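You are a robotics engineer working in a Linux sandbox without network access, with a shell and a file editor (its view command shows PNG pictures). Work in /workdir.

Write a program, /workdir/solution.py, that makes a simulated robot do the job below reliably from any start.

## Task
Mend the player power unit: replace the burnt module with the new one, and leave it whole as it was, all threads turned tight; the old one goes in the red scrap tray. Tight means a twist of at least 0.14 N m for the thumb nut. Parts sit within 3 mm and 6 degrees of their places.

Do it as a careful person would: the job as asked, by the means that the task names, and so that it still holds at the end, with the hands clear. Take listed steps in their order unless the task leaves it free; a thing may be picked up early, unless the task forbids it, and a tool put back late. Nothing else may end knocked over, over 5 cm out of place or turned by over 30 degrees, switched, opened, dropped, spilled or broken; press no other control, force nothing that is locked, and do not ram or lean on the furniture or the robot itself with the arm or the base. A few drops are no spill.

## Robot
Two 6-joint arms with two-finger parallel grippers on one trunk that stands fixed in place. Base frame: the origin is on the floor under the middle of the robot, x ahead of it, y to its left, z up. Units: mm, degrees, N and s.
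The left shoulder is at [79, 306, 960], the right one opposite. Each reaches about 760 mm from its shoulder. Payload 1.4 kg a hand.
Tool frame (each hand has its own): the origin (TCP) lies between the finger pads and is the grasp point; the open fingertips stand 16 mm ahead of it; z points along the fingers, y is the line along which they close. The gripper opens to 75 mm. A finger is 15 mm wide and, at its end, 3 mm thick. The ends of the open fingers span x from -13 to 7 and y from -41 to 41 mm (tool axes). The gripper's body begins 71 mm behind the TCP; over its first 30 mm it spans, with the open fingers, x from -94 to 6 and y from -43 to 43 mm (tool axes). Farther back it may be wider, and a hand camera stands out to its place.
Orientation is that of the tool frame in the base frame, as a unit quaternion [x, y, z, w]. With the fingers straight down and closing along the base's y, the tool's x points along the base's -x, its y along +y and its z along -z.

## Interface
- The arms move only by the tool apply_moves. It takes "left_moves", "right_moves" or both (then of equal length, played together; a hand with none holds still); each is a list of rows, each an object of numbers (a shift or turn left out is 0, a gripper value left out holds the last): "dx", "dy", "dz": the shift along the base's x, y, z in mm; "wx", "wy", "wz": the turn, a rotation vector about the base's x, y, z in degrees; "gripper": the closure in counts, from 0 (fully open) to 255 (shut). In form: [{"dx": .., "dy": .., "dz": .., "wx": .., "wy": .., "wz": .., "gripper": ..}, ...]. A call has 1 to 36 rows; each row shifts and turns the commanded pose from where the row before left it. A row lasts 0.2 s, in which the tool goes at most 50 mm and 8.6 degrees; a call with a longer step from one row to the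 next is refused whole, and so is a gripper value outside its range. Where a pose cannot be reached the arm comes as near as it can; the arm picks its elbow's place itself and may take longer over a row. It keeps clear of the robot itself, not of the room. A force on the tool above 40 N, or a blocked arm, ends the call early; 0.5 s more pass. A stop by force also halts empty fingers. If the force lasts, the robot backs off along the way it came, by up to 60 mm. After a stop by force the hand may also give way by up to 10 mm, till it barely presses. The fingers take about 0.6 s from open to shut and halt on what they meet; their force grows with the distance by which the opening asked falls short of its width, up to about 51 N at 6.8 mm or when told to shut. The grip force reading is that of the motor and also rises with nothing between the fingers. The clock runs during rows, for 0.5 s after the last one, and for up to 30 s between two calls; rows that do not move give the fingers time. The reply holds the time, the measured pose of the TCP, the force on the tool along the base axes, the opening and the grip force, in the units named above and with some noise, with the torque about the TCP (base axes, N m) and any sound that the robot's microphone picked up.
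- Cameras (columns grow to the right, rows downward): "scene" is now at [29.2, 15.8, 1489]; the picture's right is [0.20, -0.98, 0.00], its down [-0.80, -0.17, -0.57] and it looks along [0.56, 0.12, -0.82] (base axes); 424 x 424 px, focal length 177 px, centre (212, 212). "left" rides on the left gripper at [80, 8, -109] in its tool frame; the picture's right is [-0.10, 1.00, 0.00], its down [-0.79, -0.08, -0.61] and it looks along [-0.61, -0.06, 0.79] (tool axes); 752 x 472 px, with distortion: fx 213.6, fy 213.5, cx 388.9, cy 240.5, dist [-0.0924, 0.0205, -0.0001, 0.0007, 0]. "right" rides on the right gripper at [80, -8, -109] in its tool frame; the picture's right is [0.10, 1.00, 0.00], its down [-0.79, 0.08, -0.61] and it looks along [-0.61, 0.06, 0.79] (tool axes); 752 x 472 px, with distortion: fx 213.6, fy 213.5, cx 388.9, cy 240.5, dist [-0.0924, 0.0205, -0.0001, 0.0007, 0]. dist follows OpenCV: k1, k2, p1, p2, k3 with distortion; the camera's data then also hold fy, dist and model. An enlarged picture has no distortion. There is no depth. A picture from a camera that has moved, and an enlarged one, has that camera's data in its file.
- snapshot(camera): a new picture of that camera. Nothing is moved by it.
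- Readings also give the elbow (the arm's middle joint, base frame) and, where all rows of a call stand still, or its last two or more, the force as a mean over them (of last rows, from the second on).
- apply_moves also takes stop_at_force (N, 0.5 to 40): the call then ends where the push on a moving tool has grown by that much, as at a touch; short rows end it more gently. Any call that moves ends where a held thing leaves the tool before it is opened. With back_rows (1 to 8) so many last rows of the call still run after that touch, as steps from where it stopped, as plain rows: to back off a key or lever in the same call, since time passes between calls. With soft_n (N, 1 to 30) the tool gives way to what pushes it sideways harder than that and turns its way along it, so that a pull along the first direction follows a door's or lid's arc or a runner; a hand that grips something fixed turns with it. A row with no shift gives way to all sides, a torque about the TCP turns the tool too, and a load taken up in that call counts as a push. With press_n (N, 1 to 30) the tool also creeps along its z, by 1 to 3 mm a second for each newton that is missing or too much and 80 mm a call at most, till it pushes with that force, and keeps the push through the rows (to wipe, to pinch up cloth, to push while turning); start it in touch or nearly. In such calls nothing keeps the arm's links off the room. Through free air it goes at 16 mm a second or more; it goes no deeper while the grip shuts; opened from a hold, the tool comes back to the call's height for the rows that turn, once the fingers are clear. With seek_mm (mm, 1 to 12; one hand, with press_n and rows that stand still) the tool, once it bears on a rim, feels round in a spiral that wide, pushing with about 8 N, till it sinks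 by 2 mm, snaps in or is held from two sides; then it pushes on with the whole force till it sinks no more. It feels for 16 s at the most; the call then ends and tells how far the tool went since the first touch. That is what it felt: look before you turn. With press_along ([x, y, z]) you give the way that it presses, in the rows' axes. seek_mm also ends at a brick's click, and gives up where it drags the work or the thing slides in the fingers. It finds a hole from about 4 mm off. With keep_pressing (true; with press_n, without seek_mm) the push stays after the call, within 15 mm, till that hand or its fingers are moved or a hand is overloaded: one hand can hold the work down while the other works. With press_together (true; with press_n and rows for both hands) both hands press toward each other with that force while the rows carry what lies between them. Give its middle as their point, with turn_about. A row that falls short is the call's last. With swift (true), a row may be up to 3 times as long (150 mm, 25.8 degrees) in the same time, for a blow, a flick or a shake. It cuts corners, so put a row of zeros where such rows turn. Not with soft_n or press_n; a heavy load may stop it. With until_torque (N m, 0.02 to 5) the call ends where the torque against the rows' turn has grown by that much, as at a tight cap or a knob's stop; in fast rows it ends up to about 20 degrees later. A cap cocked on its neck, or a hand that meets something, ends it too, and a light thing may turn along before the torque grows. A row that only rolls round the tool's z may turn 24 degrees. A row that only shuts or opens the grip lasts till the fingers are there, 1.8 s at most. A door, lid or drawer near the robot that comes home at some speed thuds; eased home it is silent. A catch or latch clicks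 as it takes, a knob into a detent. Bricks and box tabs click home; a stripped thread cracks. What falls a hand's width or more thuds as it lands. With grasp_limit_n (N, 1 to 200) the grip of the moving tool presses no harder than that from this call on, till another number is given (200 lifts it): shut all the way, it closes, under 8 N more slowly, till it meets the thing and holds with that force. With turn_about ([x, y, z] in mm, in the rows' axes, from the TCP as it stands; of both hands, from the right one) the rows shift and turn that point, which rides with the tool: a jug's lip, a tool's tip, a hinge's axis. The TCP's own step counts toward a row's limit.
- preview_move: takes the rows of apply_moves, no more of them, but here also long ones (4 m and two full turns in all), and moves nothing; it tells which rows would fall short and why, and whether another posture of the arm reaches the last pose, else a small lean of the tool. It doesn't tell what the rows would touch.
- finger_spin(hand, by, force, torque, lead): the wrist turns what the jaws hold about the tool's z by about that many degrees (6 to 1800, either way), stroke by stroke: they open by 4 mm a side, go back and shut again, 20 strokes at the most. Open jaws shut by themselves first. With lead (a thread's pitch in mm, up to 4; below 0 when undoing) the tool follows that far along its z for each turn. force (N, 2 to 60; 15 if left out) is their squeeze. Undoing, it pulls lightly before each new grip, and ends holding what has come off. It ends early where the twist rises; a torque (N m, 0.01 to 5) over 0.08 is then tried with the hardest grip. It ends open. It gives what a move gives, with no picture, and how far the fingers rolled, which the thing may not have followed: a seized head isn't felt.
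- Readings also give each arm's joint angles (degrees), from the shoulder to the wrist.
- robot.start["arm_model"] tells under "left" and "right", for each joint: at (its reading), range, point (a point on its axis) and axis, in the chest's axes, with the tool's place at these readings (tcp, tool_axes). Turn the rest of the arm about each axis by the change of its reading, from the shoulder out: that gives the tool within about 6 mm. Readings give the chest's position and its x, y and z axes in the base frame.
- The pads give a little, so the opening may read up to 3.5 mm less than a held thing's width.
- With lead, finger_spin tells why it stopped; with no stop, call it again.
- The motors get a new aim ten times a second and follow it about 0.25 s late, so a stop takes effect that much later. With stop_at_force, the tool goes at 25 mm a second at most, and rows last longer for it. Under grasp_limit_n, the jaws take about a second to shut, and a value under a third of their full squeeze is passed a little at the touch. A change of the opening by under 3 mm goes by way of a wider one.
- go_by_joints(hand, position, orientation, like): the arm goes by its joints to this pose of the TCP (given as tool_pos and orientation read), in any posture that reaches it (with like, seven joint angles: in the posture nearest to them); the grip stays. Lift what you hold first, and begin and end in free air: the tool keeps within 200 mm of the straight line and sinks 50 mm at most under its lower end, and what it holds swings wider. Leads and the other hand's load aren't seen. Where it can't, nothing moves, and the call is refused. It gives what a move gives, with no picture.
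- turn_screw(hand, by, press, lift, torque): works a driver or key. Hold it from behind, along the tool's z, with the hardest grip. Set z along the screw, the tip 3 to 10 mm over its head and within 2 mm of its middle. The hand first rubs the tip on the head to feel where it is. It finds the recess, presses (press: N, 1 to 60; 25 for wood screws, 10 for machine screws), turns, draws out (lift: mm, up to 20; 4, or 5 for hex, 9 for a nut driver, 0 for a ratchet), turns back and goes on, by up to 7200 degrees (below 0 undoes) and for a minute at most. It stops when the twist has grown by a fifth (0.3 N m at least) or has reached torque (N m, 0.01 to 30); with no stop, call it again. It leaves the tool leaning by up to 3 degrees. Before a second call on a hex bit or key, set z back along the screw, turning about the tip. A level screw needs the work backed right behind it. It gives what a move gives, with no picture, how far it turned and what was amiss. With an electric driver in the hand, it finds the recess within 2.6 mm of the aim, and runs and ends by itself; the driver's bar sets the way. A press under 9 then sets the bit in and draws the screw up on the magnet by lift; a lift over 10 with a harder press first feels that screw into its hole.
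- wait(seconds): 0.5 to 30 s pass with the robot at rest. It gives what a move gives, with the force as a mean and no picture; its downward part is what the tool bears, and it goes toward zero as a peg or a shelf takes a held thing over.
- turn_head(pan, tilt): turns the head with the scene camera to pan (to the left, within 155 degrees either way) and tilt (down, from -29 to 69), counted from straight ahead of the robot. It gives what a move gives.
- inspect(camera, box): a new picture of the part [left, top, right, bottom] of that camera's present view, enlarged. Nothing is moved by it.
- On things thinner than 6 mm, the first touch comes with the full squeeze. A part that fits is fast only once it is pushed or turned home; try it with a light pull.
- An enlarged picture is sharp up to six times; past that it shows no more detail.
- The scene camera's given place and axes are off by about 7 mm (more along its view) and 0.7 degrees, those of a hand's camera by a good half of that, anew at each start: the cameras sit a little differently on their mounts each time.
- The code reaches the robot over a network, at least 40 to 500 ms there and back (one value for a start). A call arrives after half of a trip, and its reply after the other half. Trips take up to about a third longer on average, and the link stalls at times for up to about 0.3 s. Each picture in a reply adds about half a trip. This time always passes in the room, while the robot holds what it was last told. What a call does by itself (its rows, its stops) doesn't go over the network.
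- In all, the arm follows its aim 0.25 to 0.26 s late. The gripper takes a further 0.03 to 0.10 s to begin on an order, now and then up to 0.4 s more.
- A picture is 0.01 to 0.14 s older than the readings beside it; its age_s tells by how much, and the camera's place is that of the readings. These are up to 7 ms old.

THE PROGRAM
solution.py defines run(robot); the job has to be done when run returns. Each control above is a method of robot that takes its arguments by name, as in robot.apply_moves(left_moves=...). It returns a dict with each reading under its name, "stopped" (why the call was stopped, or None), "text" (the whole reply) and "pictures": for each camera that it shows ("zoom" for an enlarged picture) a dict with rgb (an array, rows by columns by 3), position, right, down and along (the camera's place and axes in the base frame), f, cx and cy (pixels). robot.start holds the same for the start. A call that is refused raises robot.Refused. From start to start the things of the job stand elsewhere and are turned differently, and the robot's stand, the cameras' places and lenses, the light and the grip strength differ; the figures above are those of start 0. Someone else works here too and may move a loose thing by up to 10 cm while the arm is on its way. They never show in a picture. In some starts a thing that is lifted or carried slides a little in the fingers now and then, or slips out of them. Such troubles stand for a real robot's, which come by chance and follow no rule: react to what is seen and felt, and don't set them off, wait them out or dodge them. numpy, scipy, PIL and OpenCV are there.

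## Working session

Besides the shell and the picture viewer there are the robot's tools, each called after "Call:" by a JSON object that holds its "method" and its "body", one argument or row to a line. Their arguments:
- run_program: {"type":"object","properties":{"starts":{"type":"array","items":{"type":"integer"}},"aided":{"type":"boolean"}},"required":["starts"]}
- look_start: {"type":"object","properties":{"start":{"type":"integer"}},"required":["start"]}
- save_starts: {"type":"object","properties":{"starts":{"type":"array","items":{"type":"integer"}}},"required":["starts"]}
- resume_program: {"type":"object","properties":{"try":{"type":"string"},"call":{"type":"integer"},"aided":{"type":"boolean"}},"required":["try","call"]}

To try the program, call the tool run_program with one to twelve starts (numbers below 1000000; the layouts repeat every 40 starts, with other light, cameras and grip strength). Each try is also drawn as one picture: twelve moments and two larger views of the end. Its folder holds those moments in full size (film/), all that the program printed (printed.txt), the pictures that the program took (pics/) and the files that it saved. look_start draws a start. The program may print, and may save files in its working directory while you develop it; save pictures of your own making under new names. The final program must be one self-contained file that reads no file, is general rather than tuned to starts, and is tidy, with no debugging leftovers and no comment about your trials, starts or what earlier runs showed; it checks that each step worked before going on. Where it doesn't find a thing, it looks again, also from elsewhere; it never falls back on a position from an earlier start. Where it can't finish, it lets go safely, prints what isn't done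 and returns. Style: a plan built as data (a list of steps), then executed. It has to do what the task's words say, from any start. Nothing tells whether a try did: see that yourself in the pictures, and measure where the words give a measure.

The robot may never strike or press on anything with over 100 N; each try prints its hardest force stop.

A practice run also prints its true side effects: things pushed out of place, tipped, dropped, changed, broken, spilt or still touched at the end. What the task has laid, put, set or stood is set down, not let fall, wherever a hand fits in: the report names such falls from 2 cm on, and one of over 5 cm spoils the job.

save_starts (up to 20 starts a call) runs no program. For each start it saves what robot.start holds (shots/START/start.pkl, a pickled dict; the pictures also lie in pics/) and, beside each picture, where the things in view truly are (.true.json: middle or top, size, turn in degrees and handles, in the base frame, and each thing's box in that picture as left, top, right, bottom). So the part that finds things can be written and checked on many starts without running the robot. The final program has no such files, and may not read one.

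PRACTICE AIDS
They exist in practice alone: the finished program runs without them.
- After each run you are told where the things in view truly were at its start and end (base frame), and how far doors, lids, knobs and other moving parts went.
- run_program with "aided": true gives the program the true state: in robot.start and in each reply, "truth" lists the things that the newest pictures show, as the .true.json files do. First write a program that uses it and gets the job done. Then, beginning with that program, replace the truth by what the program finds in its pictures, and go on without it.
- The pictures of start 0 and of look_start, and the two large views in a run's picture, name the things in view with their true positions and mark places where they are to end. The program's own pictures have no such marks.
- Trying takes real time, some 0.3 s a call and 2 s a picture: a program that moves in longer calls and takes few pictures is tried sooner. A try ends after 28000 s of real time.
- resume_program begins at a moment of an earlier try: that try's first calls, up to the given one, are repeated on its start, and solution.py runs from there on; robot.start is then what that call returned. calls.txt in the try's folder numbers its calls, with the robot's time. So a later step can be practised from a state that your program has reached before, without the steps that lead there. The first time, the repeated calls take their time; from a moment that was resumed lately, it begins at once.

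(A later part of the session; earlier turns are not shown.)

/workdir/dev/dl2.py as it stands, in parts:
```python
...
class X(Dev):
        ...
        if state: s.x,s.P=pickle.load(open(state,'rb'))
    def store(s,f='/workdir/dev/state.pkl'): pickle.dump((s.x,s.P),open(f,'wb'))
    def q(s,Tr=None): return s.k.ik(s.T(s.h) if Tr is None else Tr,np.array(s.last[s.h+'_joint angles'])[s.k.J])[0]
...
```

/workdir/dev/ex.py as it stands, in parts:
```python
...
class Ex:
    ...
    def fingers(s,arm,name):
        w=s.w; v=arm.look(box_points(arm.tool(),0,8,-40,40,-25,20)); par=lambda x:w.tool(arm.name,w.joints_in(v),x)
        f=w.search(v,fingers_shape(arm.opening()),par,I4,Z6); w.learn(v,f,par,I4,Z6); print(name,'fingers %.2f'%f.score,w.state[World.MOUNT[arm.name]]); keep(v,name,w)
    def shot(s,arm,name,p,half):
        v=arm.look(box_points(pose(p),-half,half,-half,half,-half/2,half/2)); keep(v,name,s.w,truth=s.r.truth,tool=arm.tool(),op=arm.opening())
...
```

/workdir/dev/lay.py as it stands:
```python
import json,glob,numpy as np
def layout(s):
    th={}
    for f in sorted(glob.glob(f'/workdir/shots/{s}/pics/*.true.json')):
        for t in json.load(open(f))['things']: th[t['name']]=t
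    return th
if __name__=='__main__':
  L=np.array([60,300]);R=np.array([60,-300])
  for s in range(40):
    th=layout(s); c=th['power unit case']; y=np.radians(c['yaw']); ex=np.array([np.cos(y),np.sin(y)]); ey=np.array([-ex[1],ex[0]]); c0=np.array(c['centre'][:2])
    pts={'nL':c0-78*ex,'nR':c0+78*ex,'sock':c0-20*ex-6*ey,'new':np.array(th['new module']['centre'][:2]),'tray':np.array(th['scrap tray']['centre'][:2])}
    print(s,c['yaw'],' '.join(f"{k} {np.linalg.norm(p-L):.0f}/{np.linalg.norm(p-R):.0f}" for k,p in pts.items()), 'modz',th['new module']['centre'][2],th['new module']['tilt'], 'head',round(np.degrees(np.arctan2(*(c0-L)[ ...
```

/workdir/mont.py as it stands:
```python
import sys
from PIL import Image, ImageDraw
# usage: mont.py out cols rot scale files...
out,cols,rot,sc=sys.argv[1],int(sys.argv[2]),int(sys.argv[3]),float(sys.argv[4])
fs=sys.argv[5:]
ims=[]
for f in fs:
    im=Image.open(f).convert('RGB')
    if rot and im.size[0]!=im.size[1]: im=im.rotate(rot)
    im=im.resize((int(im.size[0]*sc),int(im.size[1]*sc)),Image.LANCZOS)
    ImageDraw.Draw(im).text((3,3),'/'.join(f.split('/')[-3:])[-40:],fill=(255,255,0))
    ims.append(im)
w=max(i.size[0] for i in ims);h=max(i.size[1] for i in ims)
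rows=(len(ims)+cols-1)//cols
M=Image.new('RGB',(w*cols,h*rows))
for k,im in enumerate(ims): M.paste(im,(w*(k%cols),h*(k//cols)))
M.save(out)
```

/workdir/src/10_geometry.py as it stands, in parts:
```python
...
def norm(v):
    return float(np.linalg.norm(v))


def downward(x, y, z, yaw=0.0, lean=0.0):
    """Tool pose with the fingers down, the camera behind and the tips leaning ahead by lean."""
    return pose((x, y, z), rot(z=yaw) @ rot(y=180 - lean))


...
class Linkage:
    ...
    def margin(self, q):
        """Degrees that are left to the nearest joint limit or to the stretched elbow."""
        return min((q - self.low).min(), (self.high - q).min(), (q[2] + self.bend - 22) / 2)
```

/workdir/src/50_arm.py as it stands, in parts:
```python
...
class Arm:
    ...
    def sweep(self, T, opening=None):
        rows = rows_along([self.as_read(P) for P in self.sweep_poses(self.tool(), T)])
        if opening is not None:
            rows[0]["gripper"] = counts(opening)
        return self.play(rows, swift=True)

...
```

View /workdir/v.png

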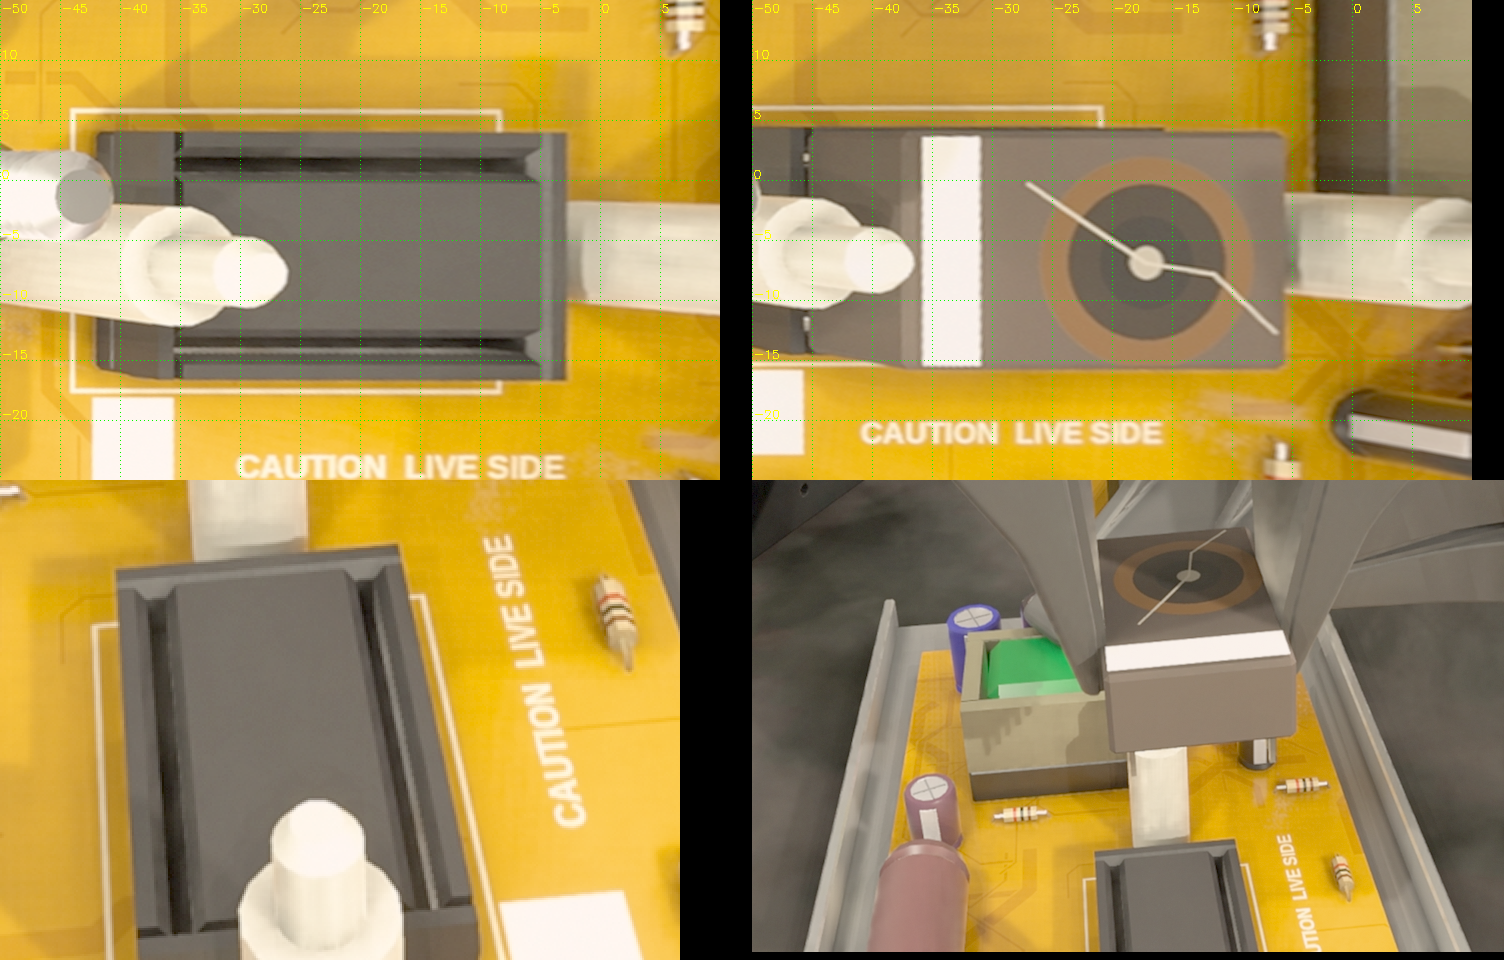

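```bash
cd /workdir; cat dev/bundle.py; cat > solution.py <<'EOF'
import sys; sys.path.insert(0,'/workdir/dev')
from ex import *
from lay import layout
def run(robot):
    s=int(os.getcwd().split('start')[-1]); th=layout(s)
    e=Ex(robot,s); w,L,R=e.w,e.L,e.R
    m=np.array(th['new module']['centre']); t=np.array(th['scrap tray']['centre'])
    d={a:norm(m[:2]-a.linkage.base[:2]) for a in (L,R)}; A=min(d,key=d.get)
    if A is L: R.sweep(downward(230,-300,985,0,10))
    def above(p,z,back,lean,turn=0):
        v=p[:2]-A.linkage.base[:2]; hd=np.degrees(np.arctan2(v[1],v[0])); r=norm(v)-back
        while True:
            T=downward(*(A.linkage.base[:2]+v/norm(v)*r),750+z,hd+turn,lean)
            if A.margin(T)>2: return T
            r-=10
    try:
        A.sweep(above(m,160,40,0),opening=50); e.fingers(A,'f'); e.shot(A,'m0',m,130); e.shot(A,'m1',m,35); e.shot(A,'t',t,90)
        A.sweep(above(m,60,10,20)); e.shot(A,'m2',m,40)
        A.sweep(above(m,70,0,15,70 if A is R else -70)); e.shot(A,'m3',m,40)
        A.sweep(above(m,160,40,0))
    except Exception as ex: print(repr(ex)[:200])
EOF
```

```text
from core import *
def match(view,shape,T,blockers,reach):
    tag=shape.edges.copy(); vis=shape.visible(T,blockers)
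    key={e.tobytes():i for i,e in enumerate(tag)}; idx=np.array([key[e.tobytes()] for e in vis],int)
    ok=view.inside(view.project(apply(T,vis[:,0])),4); idx,edges=idx[ok],vis[ok]
    points=edges[:,0]; seen=apply(T,points); pixels=view.project(seen); scale=view.focal/np.median(seen[:,2])
    normals=(view.project(apply(T,points+.1*edges[:,1]))-pixels)[:,::-1]*(1,-1)
    inward=view.project(apply(T,points+.1*edges[:,2]))-pixels
    normals*=(np.sign((normals*inward).sum(1))/(np.linalg.norm(normals,axis=1)+1e-9))[:,None]
    off,st=view.edge_candidates(pixels,normals,edges[:,5],int(max(reach*scale,2))+1)
    W=st/(1+(off/max(.5*reach*scale,.6))**2)**2; b=np.arange(len(idx)),W.argmax(1)
    return idx,normals,off[b],W[b],scale
def refine(fn,P,free,obs,reaches=(3,2,2,1.5,1,1,.7,.7,.5,.5),sig=3.0,verbose=True):
    """obs: dicts view,T (start pose),E (expected),S (cov),args,bl,group (shared pose)"""
    P=dict(P); P0=dict(P); groups=sorted({o.get('group',i) for i,o in enumerate(obs)},key=str); n=len(free)
    for reach in reaches:
        N=n+6*len(groups); H=np.zeros((N,N)); g=np.zeros(N); done=set(); stats=[]; cache={}
        for i,o in enumerate(obs):
            a=tuple(o.get('args',()))
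            if a not in cache:
                sh=fn(P,*a); D=[]
                for k in free:
                    e=fn({**P,k:P[k]+1e-5},*a).edges
                    if len(e)!=len(sh.edges): D.append(-(fn({**P,k:P[k]-1e-5},*a).edges[:,0]-sh.edges[:,0])/1e-5)
                    else: D.append((e[:,0]-sh.edges[:,0])/1e-5)
                cache[a]=sh,np.array(D).reshape(n,len(sh.edges),3)
            sh,D=cache[a]; T=o['T']; v=o['view']
            idx,nr,miss,w,scale=match(v,sh,T,o.get('bl',()),reach)
            pts=sh.edges[idx,0]; seen=apply(T,pts)
            sl=(np.c_[nr,-(nr*seen[:,:2]).sum(1)/seen[:,2]]*v.focal/seen[:,2:])@T[:3,:3]
            gi=groups.index(o.get('group',i)); J=np.zeros((len(idx),N)); J[:,:n]=np.einsum('knd,nd->nk',D[:,idx],sl); c=slice(n+6*gi,n+6*gi+6)
            J[:,c]=np.c_[sl,np.radians(np.cross(pts,sl))]; ww=w/(.25*scale)**2
            H+=(J.T*ww)@J; g+=(J.T*ww)@miss
            if gi not in done: K=np.linalg.inv(o['S']); H[c,c]+=K; g[c]+=K@twist(inv(T)@o['E']); done.add(gi)
            stats.append(((w>0)&(np.abs(miss)<max(1,.35*scale))).mean())
        H[:n,:n]+=np.eye(n)/sig**2; g[:n]+=np.array([P0[k]-P[k] for k in free])/sig**2
        d=np.linalg.solve(H,g)
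        for k,x in zip(free,d): P[k]+=x
        for i,o in enumerate(obs): gi=groups.index(o.get('group',i)); o['T']=o['T']@untwist(d[n+6*gi:n+6*gi+6])
    sd=np.sqrt(np.diag(np.linalg.inv(H)))
    if verbose: print(', '.join(f'{k}={P[k]:.2f}({s:.2f})' for k,s in zip(free,sd))); print('scores',np.array(stats))
    return P
```

Call:
{"method": "run_program", "body": {
  "starts": [25,29,15,32,33,34,14,36],
  "aided": true
}}

```text
start 25: the program ran to its end; ended at 9 s after 10 calls; force stops 0; side effects: none; picture: runs/023_start25/film.png
truly, at the start (base frame, mm): power unit case middle [414.0, 43.0, 780.0], turned -83.0 degrees; vented cover middle [414.0, 43.0, 793.0], turned -83.0 degrees; new module middle [542.0, -243.0, 760.0], turned -130.0 degrees; thumb nut middle [404.0, 121.0, 809.0], turned -83.0 degrees; thumb nut middle [424.0, -34.0, 809.0], turned -83.0 degrees; red scrap tray top [414.0, -193.0, 754.0], turned 51.0 degrees; scrap tray middle [414.0, -193.0, 760.0], turned 51.0 degrees; parts pad middle [514.0, -204.0, 754.0], turned -90.0 degrees
truly, at the end (base frame, mm): power unit case middle [414.0, 43.0, 780.0], turned -83.0 degrees; vented cover middle [414.0, 43.0, 793.0], turned -83.0 degrees; new module middle [542.0, -243.0, 760.0], turned -130.0 degrees; thumb nut middle [404.0, 121.0, 809.0], turned -83.0 degrees; thumb nut middle [424.0, -34.0, 809.0], turned -83.0 degrees; red scrap tray top [414.0, -193.0, 754.0], turned 51.0 degrees; parts pad middle [514.0, -204.0, 754.0], turned -90.0 degrees; scrap tray middle [414.0, -193.0, 760.0], turned 51.0 degrees; soldering iron middle [667.0, -305.0, 789.0], turned 0.0 degrees; iron stand middle [679.0, -305.0, 779.0], turned -90.0 degrees; solder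 reel middle [648.0, -376.0, 761.0], turned 11.0 degrees; cleaning dish middle [750.0, -232.0, 760.0], turned -90.0 degrees; iron cord middle [653.0, -472.0, 756.0]; brass wool tip cleaner middle [740.0, -378.0, 763.0], turned -90.0 degrees; player top cover middle [737.0, -70.0, 765.0], turned -95.0 degrees; power unit leaflet middle [477.0, -573.0, 883.0], turned -103.0 degrees
f fingers 0.82 [-2.24  0.18 -2.23 -0.08 -0.03  0.11]

start 29: the program ran to its end; ended at 8 s after 10 calls; force stops 0; side effects: solder reel was pushed out of place; picture: runs/023_start29/film.png
truly, at the start (base frame, mm): power unit case middle [436.0, 122.0, 780.0], turned -78.0 degrees; heat sink middle [426.0, 140.0, 781.0], turned -78.0 degrees; vented cover middle [436.0, 122.0, 793.0], turned -78.0 degrees; new module middle [533.0, -149.0, 760.0], turned 16.0 degrees; thumb nut middle [419.0, 198.0, 809.0], turned -78.0 degrees; thumb nut middle [453.0, 46.0, 809.0], turned -78.0 degrees; red scrap tray top [429.0, -64.0, 754.0], turned -92.0 degrees; scrap tray middle [429.0, -64.0, 760.0], turned -92.0 degrees; parts pad middle [515.0, -104.0, 754.0], turned -90.0 degrees; power unit leaflet middle [413.0, -400.0, 883.0], turned -91.0 degrees; soldering iron middle [668.0, -205.0, 789.0], turned 0.0 degrees
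truly, at the end (base frame, mm): power unit case middle [436.0, 122.0, 780.0], turned -78.0 degrees; heat sink middle [426.0, 140.0, 781.0], turned -78.0 degrees; vented cover middle [436.0, 122.0, 793.0], turned -78.0 degrees; new module middle [533.0, -149.0, 760.0], turned 16.0 degrees; thumb nut middle [419.0, 198.0, 809.0], turned -78.0 degrees; thumb nut middle [453.0, 46.0, 809.0], turned -78.0 degrees; red scrap tray top [429.0, -64.0, 754.0], turned -92.0 degrees; parts pad middle [515.0, -104.0, 754.0], turned -90.0 degrees; scrap tray middle [429.0, -64.0, 760.0], turned -92.0 degrees; soldering iron middle [668.0, -205.0, 789.0], turned 0.0 degrees; iron stand middle [679.0, -205.0, 779.0], turned -90.0 degrees; solder reel middle [687.0, -295.0, 761.0], turned 1.0 degrees; power unit leaflet middle [490.0, -437.0, 883.0], turned -112.0 degrees; iron cord middle [667.0, -368.0, 756.0]; cleaning dish middle [750.0, -132.0, 760.0], turned -90.0 degrees; brass wool tip cleaner middle [740.0, -278.0, 763.0], turned -90.0 degrees
f fingers 0.97 [ 3.18 -2.45 -7.56  0.03  0.04 -0.28]

start 15: the program ran to its end; ended at 9 s after 10 calls; force stops 1, the hardest at 40 N; side effects: none; picture: runs/023_start15/film.png
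truly, at the start (base frame, mm): power unit case middle [485.0, 339.0, 780.0], turned -112.0 degrees; heat sink middle [487.0, 360.0, 781.0], turned -112.0 degrees; vented cover middle [485.0, 339.0, 793.0], turned -112.0 degrees; new module middle [497.0, -53.0, 763.0], turned -28.0 degrees; thumb nut middle [514.0, 411.0, 809.0], turned -112.0 degrees; thumb nut middle [455.0, 267.0, 809.0], turned -112.0 degrees; red scrap tray top [443.0, 109.0, 754.0], turned 149.0 degrees; scrap tray middle [443.0, 109.0, 760.0], turned 149.0 degrees; parts pad middle [528.0, -51.0, 754.0], turned -92.0 degrees; power unit leaflet middle [489.0, -318.0, 883.0], turned -91.0 degrees
truly, at the end (base frame, mm): power unit case middle [485.0, 339.0, 780.0], turned -112.0 degrees; heat sink middle [487.0, 360.0, 781.0], turned -112.0 degrees; vented cover middle [485.0, 339.0, 793.0], turned -112.0 degrees; new module middle [497.0, -53.0, 763.0], turned -28.0 degrees; thumb nut middle [514.0, 411.0, 809.0], turned -112.0 degrees; thumb nut middle [455.0, 267.0, 809.0], turned -112.0 degrees; red scrap tray top [443.0, 109.0, 754.0], turned 149.0 degrees; parts pad middle [528.0, -51.0, 754.0], turned -92.0 degrees; scrap tray middle [443.0, 109.0, 760.0], turned 149.0 degrees; power unit leaflet middle [512.0, -321.0, 883.0], turned -97.0 degrees; soldering iron middle [718.0, -105.0, 789.0], turned 0.0 degrees; solder reel middle [686.0, -178.0, 761.0], turned 0.0 degrees; iron stand middle [729.0, -105.0, 779.0], turned -90.0 degrees; iron cord middle [695.0, -272.0, 756.0]; brass wool tip cleaner middle [790.0, -178.0, 763.0], turned -90.0 degrees; cleaning dish middle [800.0, -32.0, 760.0], turned -90.0 degrees
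f fingers 0.83 [-2.01 -5.24  0.31  0.11 -0.01  0.11]

start 32: the program ran to its end; ended at 8 s after 10 calls; force stops 0; side effects: none; picture: runs/023_start32/film.png
truly, at the start (base frame, mm): power unit case middle [416.0, 130.0, 780.0], turned -98.0 degrees; heat sink middle [413.0, 150.0, 781.0], turned -98.0 degrees; vented cover middle [416.0, 130.0, 793.0], turned -98.0 degrees; new module middle [482.0, -110.0, 762.0], turned -131.0 degrees; thumb nut middle [428.0, 207.0, 809.0], turned -98.0 degrees; thumb nut middle [405.0, 52.0, 809.0], turned -98.0 degrees; red scrap tray top [376.0, -61.0, 754.0], turned -115.0 degrees; scrap tray middle [376.0, -61.0, 760.0], turned -115.0 degrees; parts pad middle [512.0, -87.0, 754.0], turned -117.0 degrees
truly, at the end (base frame, mm): power unit case middle [416.0, 130.0, 780.0], turned -98.0 degrees; heat sink middle [413.0, 150.0, 781.0], turned -98.0 degrees; vented cover middle [416.0, 130.0, 793.0], turned -98.0 degrees; new module middle [482.0, -110.0, 762.0], turned -131.0 degrees; thumb nut middle [428.0, 207.0, 809.0], turned -98.0 degrees; thumb nut middle [405.0, 52.0, 809.0], turned -98.0 degrees; red scrap tray top [376.0, -61.0, 754.0], turned -115.0 degrees; parts pad middle [512.0, -87.0, 754.0], turned -117.0 degrees; scrap tray middle [376.0, -61.0, 760.0], turned -115.0 degrees; soldering iron middle [668.0, -256.0, 789.0], turned 1.0 degrees; iron stand middle [680.0, -256.0, 779.0], turned -89.0 degrees; solder reel middle [636.0, -328.0, 761.0], turned 0.0 degrees; player top cover middle [737.0, -20.0, 765.0], turned -95.0 degrees; power unit leaflet middle [458.0, -461.0, 883.0], turned -99.0 degrees; cleaning dish middle [750.0, -182.0, 760.0], turned -90.0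 degrees; large cross screwdriver middle [674.0, 26.0, 795.0], turned -178.0 degrees
f fingers 0.97 [ 0.49 -0.56  3.8   0.05 -0.12 -0.26]

start 33: the program ran to its end; ended at 11 s after 10 calls; force stops 0; side effects: none; picture: runs/023_start33/film.png
truly, at the start (base frame, mm): power unit case middle [530.0, 52.0, 780.0], turned -75.0 degrees; vented cover middle [530.0, 52.0, 793.0], turned -75.0 degrees; new module middle [624.0, -123.0, 766.0], turned 164.0 degrees; thumb nut middle [510.0, 128.0, 809.0], turned -75.0 degrees; thumb nut middle [550.0, -23.0, 809.0], turned -75.0 degrees; red scrap tray top [490.0, -175.0, 754.0], turned -90.0 degrees; scrap tray middle [490.0, -175.0, 760.0], turned -90.0 degrees; parts pad middle [613.0, -133.0, 754.0], turned -96.0 degrees; power unit leaflet middle [516.0, -466.0, 883.0], turned -94.0 degrees
truly, at the end (base frame, mm): power unit case middle [530.0, 52.0, 780.0], turned -75.0 degrees; vented cover middle [530.0, 52.0, 793.0], turned -75.0 degrees; new module middle [624.0, -123.0, 766.0], turned 164.0 degrees; thumb nut middle [510.0, 128.0, 809.0], turned -75.0 degrees; thumb nut middle [550.0, -23.0, 809.0], turned -75.0 degrees; red scrap tray top [490.0, -175.0, 754.0], turned -90.0 degrees; scrap tray middle [490.0, -175.0, 760.0], turned -90.0 degrees; parts pad middle [613.0, -133.0, 754.0], turned -96.0 degrees; soldering iron middle [767.0, -255.0, 789.0], turned 0.0 degrees; solder reel middle [736.0, -328.0, 761.0], turned 0.0 degrees; power unit leaflet middle [543.0, -469.0, 883.0], turned -101.0 degrees; iron stand middle [779.0, -255.0, 779.0], turned -90.0 degrees; iron cord middle [742.0, -422.0, 756.0]; player top cover middle [837.0, -20.0, 765.0], turned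 -95.0 degrees; large cross screwdriver middle [774.0, 26.0, 795.0], turned -178.0 degrees; brass wool tip cleaner middle [840.0, -328.0, 763.0], turned -90.0 degrees
f fingers 0.94 [-1.   -3.35  2.41  0.03 -0.    0.14]

start 34: the program ran to its end; ended at 11 s after 11 calls; force stops 0; side effects: none; picture: runs/023_start34/film.png
truly, at the start (base frame, mm): power unit case middle [521.0, 98.0, 780.0], turned -88.0 degrees; heat sink middle [515.0, 118.0, 781.0], turned -88.0 degrees; vented cover middle [521.0, 98.0, 793.0], turned -88.0 degrees; new module middle [651.0, 7.0, 757.0], turned 101.0 degrees; thumb nut middle [519.0, 176.0, 809.0], turned -88.0 degrees; thumb nut middle [523.0, 20.0, 809.0], turned -88.0 degrees; red scrap tray top [540.0, -75.0, 754.0], turned -90.0 degrees; scrap tray middle [540.0, -75.0, 760.0], turned -90.0 degrees; power unit leaflet middle [568.0, -359.0, 883.0], turned -92.0 degrees; parts pad middle [665.0, -55.0, 754.0], turned -90.0 degrees
truly, at the end (base frame, mm): power unit case middle [493.0, 111.0, 780.0], turned -84.0 degrees; heat sink middle [485.0, 130.0, 781.0], turned -84.0 degrees; vented cover middle [494.0, 111.0, 793.0], turned -84.0 degrees; new module middle [651.0, 7.0, 757.0], turned 101.0 degrees; thumb nut middle [485.0, 188.0, 809.0], turned -84.0 degrees; thumb nut middle [502.0, 33.0, 809.0], turned -84.0 degrees; red scrap tray top [540.0, -75.0, 754.0], turned -90.0 degrees; scrap tray middle [540.0, -75.0, 760.0], turned -90.0 degrees; parts pad middle [665.0, -55.0, 754.0], turned -90.0 degrees; power unit leaflet middle [568.0, -359.0, 883.0], turned -92.0 degrees
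f fingers 0.96 [-0.3   1.21 -4.32 -0.04 -0.    0.07]

start 14: the program ran to its end; ended at 16 s after 11 calls; force stops 0; side effects: none; picture: runs/023_start14/film.png
truly, at the start (base frame, mm): power unit case middle [389.0, 142.0, 780.0], turned -69.0 degrees; heat sink middle [376.0, 159.0, 781.0], turned -69.0 degrees; vented cover middle [389.0, 142.0, 793.0], turned -69.0 degrees; new module middle [353.0, 7.0, 757.0], turned -32.0 degrees; thumb nut middle [360.0, 215.0, 809.0], turned -69.0 degrees; thumb nut middle [417.0, 70.0, 809.0], turned -69.0 degrees; red scrap tray top [340.0, -75.0, 754.0], turned -90.0 degrees; scrap tray middle [340.0, -75.0, 760.0], turned -90.0 degrees; parts pad middle [465.0, -55.0, 754.0], turned -90.0 degrees; power unit leaflet middle [388.0, -351.0, 883.0], turned -90.0 degrees; soldering iron middle [618.0, -155.0, 789.0], turned 0.0 degrees; player front panel middle [672.0, 172.0, 789.0], turned -5.0 degrees; solder reel middle [586.0, -228.0, 761.0], turned 0.0 degrees; large cross screwdriver middle [624.0, 126.0, 795.0], turned -178.0 degrees; steel rule middle [711.0, 278.0, 751.0], turned -172.0 degrees; iron stand middle [629.0, -155.0, 779.0], turned -90.0 degrees
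truly, at the end (base frame, mm): power unit case middle [389.0, 142.0, 780.0], turned -69.0 degrees; vented cover middle [389.0, 142.0, 793.0], turned -69.0 degrees; new module middle [353.0, 7.0, 757.0], turned -32.0 degrees; thumb nut middle [360.0, 215.0, 809.0], turned -69.0 degrees; thumb nut middle [417.0, 70.0, 809.0], turned -69.0 degrees; red scrap tray top [340.0, -75.0, 754.0], turned -90.0 degrees; scrap tray middle [340.0, -75.0, 760.0], turned -90.0 degrees; power unit leaflet middle [388.0, -351.0, 883.0], turned -90.0 degrees; parts pad middle [465.0, -55.0, 754.0], turned -90.0 degrees; soldering iron middle [618.0, -155.0, 789.0], turned 0.0 degrees; iron stand middle [629.0, -155.0, 779.0], turned -90.0 degrees; solder reel middle [586.0, -228.0, 761.0], turned 0.0 degrees; player top cover middle [687.0, 80.0, 765.0], turned -95.0 degrees; large cross screwdriver middle [624.0, 126.0, 795.0], turned -178.0 degrees; player front panel middle [672.0, 172.0, 789.0], turned -5.0 degrees; cleaning dish middle [700.0, -82.0, 760.0], turned -90.0 degrees
f fingers 1.00 [-0.48 -2.26 -4.25  0.08 -0.04  0.03]

start 36: the program ran to its end; ended at 13 s after 11 calls; force stops 0; side effects: none; picture: runs/023_start36/film.png
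truly, at the start (base frame, mm): power unit case middle [521.0, 217.0, 780.0], turned -80.0 degrees; heat sink middle [512.0, 235.0, 781.0], turned -80.0 degrees; vented cover middle [521.0, 217.0, 793.0], turned -80.0 degrees; new module middle [652.0, 96.0, 757.0], turned 165.0 degrees; thumb nut middle [508.0, 293.0, 809.0], turned -80.0 degrees; thumb nut middle [535.0, 140.0, 809.0], turned -80.0 degrees; red scrap tray top [570.0, -34.0, 754.0], turned 165.0 degrees; scrap tray middle [570.0, -34.0, 760.0], turned 165.0 degrees
truly, at the end (base frame, mm): power unit case middle [516.0, 222.0, 780.0], turned -82.0 degrees; heat sink middle [507.0, 241.0, 781.0], turned -82.0 degrees; vented cover middle [516.0, 222.0, 793.0], turned -82.0 degrees; new module middle [652.0, 96.0, 757.0], turned 165.0 degrees; thumb nut middle [504.0, 299.0, 809.0], turned -82.0 degrees; thumb nut middle [527.0, 145.0, 809.0], turned -82.0 degrees; red scrap tray top [570.0, -34.0, 754.0], turned 165.0 degrees; scrap tray middle [570.0, -34.0, 760.0], turned 165.0 degrees; parts pad middle [665.0, -55.0, 754.0], turned -90.0 degrees; power unit leaflet middle [578.0, -372.0, 883.0], turned -91.0 degrees; player front panel middle [872.0, 172.0, 789.0], turned -5.0 degrees; large cross screwdriver middle [824.0, 126.0, 795.0], turned -178.0 degrees; player top cover middle [887.0, 80.0, 765.0], turned -95.0 degrees
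f fingers 0.96 [ 0.6  -4.26  1.59  0.09  0.01  0.04]
```

```bash
cd /workdir; python3 mont.py v.png 4 180 0.5 runs/023_start{25,29,15,32}/m0.png runs/023_start{25,29,15,32,33,34,14,36}/m1.png runs/023_start{25,29,15,32}/m2.png
```

```text
(no output)
```

View /workdir/v.png

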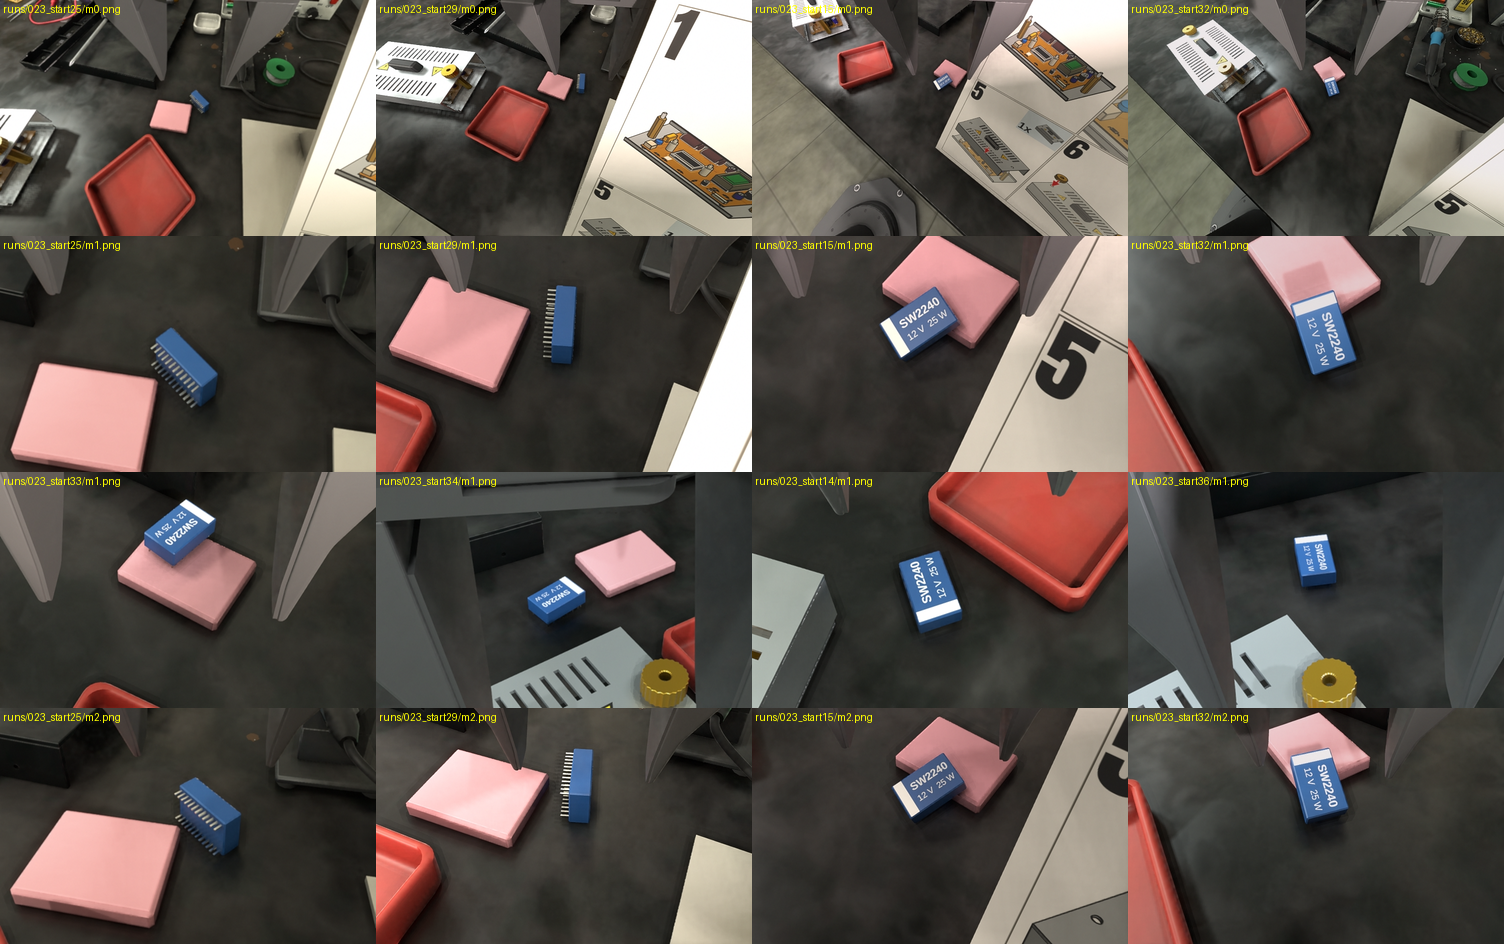

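View /workdir/runs/023_start29/film.png

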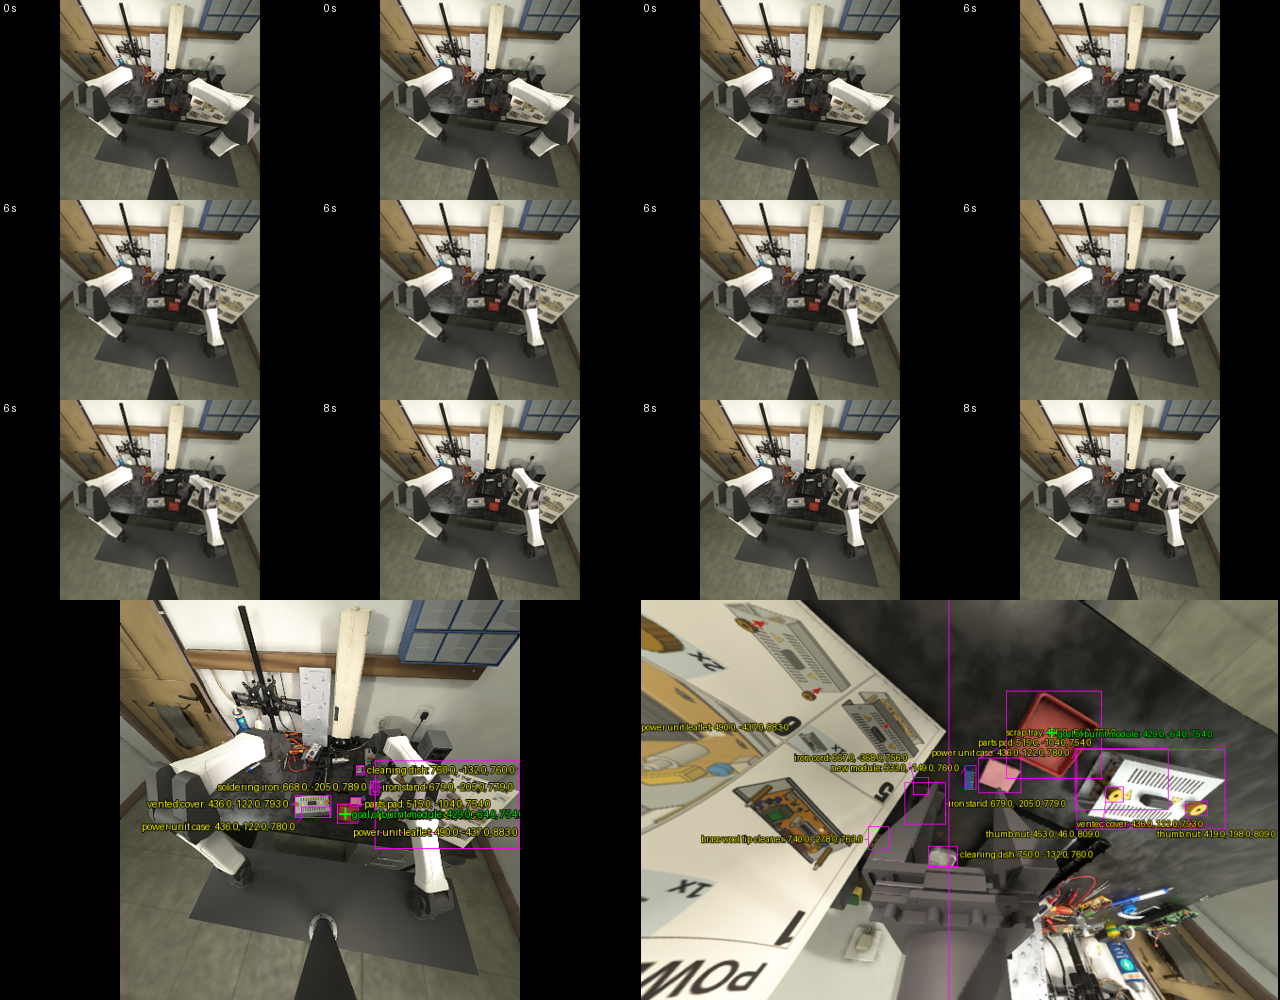

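```bash
cd /workdir; cat runs/015_start3/solution.py; python3 mont.py v.png 4 0 0.9 runs/015_start{3,15,25,34}/s1.png runs/015_start{3,15,25,34}/s2.png
```

```text
import sys; sys.path.insert(0,'/workdir/dev')
from core import *
def run(robot):
    t0=time.time()
    robot=Spy(robot); link=Link(robot); w=World(robot.start); L,R=Arm(link,w,'left'),Arm(link,w,'right')
    R.sweep(downward(230,-300,985,0,10)); L.sweep(downward(240,430,985,35,10))
    link.call('turn_head',pan=12,tilt=55)
    p=link.call('snapshot',camera='scene')['pictures']['scene']; v=View(p,'scene'); keep(v,'s0',w,truth=robot.truth)
    for name,(x0,x1,y0,y1) in dict(s1=(280,800,-200,480),s2=(300,700,50,450),s3=(350,800,-200,200)).items():
        z=link.zoom('scene',v.project(apply(inv(v.given),box_points(np.eye(4),x0,x1,y0,y1,750,800)))); keep(z,name,w,truth=robot.truth)
        if name=='s1': c=[t for t in robot.truth if t['name']=='power unit case'][0]
    w.state[World.UNIT]=*c['centre'][:2],c['yaw']; U=w.unit()
    T=downward(*U[:2,3],860,c['yaw']+90); T=shifted(T,-20,0,0)
    for lean in range(0,30,3):
        T=downward(*T[:3,3],c['yaw']+90,lean)
        if L.margin(T)>4: break
    L.sweep(shifted(T,dz=40),opening=60); L.line(T)
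    keep(L.look(box_points(U,-100,100,-65,65,52,52)),'a',w,op=L.opening(),truth=robot.truth)
    for op in (50,20):
        L.grip(op); keep(L.look(box_points(L.tool(),0,8,-40,40,-25,20)),'f%d'%op,w,op=L.opening())
    print('sim',link.readings['t'],'real',time.time()-t0,time.time()%10000,lean)
```

View /workdir/v.png

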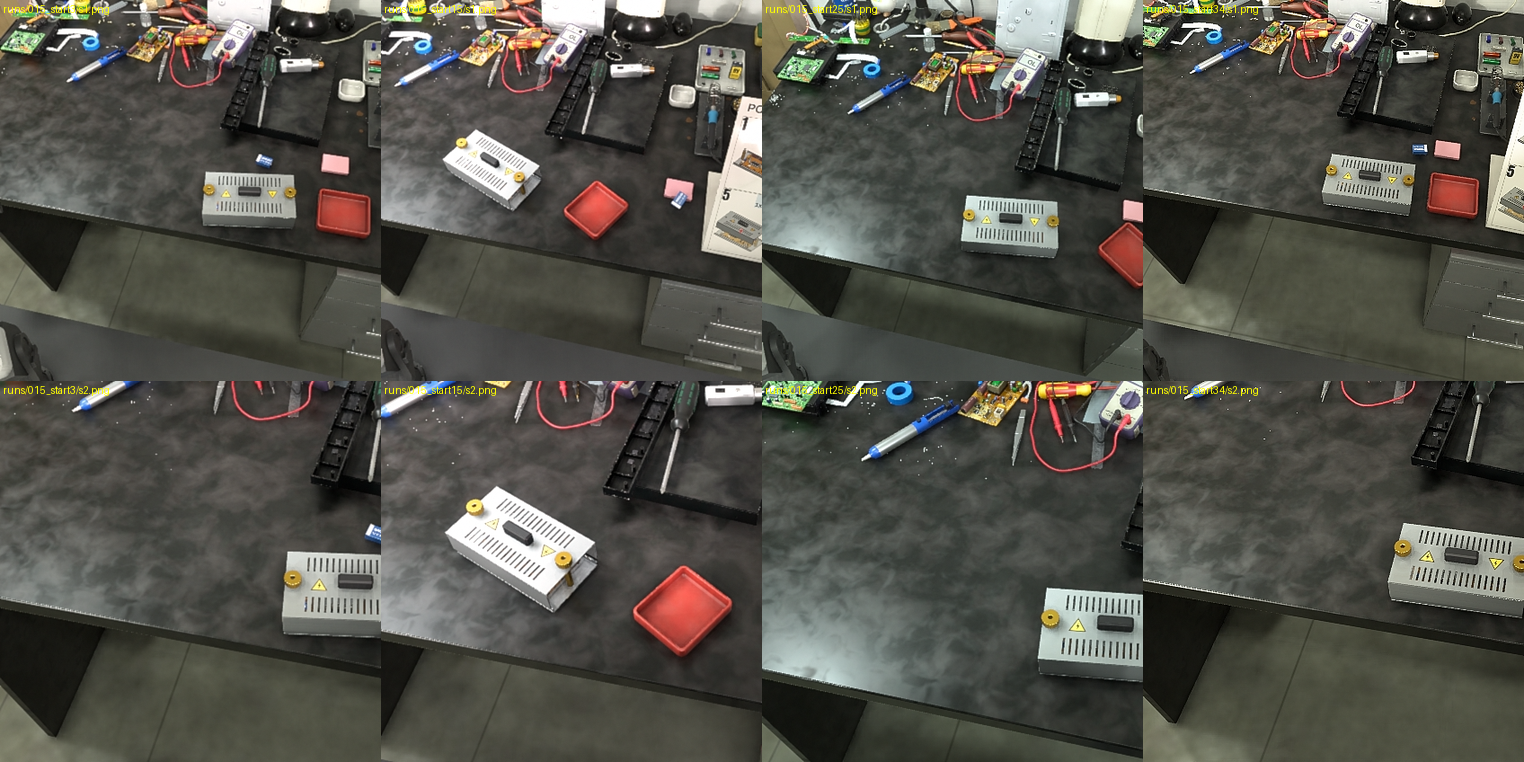

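```bash
cd /workdir; ls runs/01[0-4]_start27/*.png runs/018_start27/*.png | tr '\n' ' '; python3 mont.py v.png 3 180 0.66 runs/021_start27/{f,j,k,l}.png runs/018_start27/[a-z]*.png 2>/dev/null
```

```text
runs/010_start27/d.png runs/010_start27/e0.png runs/010_start27/e1.png runs/010_start27/e2.png runs/010_start27/e3.png runs/010_start27/e4.png runs/010_start27/film.png runs/011_start27/a.png runs/011_start27/b.png runs/011_start27/c.png runs/011_start27/film.png runs/012_start27/a.png runs/012_start27/b.png runs/012_start27/c.png runs/012_start27/e-1_11.png runs/012_start27/e-1_3.png runs/012_start27/e-1_7.png runs/012_start27/e1_11.png runs/012_start27/e1_3.png runs/012_start27/e1_7.png runs/012_start27/f-1.png runs/012_start27/f1.png runs/012_start27/film.png runs/012_start27/g-1.png runs/012_start27/g1.png runs/012_start27/h-1.png runs/012_start27/h1.png runs/012_start27/i.png runs/013_start27/a.png runs/013_start27/a1.png runs/013_start27/b.png runs/013_start27/c.png runs/013_start27/d.png runs/013_start27/e.png runs/013_start27/f.png runs/013_start27/film.png runs/013_start27/g0.png runs/013_start27/g1.png runs/013_start27/g2.png runs/013_start27/g3.png runs/013_start27/h0.png runs/013_start27/h1.png runs/013_start27/h2.png runs/013_start27/h3.png runs/014_start27/burnta.png runs/014_start27/burnta1.png runs/014_start27/burntb.png runs/014_start27/burntc.png runs/014_start27/burntd.png runs/014_start27/burnte.png runs/014_start27/burntf.png runs/014_start27/burntg.png runs/014_start27/clampa.png runs/014_start27/clampa1.png runs/014_start27/clampb.png runs/014_start27/clampc.png runs/014_start27/clampd.png runs/014_start27/clampe.png runs/014_start27/clampf.png runs/014_start27/clampg.png runs/014_start27/film.png runs/014_start27/ha.png runs/014_start27/hb.png runs/014_start27/sinka.png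 runs/014_start27/sinka1.png runs/014_start27/sinkb.png runs/014_start27/sinkc.png runs/014_start27/sinkd.png runs/014_start27/sinke.png runs/014_start27/sinkf.png runs/014_start27/sinkg.png runs/018_start27/a.png runs/018_start27/f.png runs/018_start27/film.png runs/018_start27/fl.png runs/018_start27/g.png runs/018_start27/p0.png runs/018_start27/p1.png runs/018_start27/p2.png runs/018_start27/t0.png runs/018_start27/t1.png runs/018_start27/t2.png 
```

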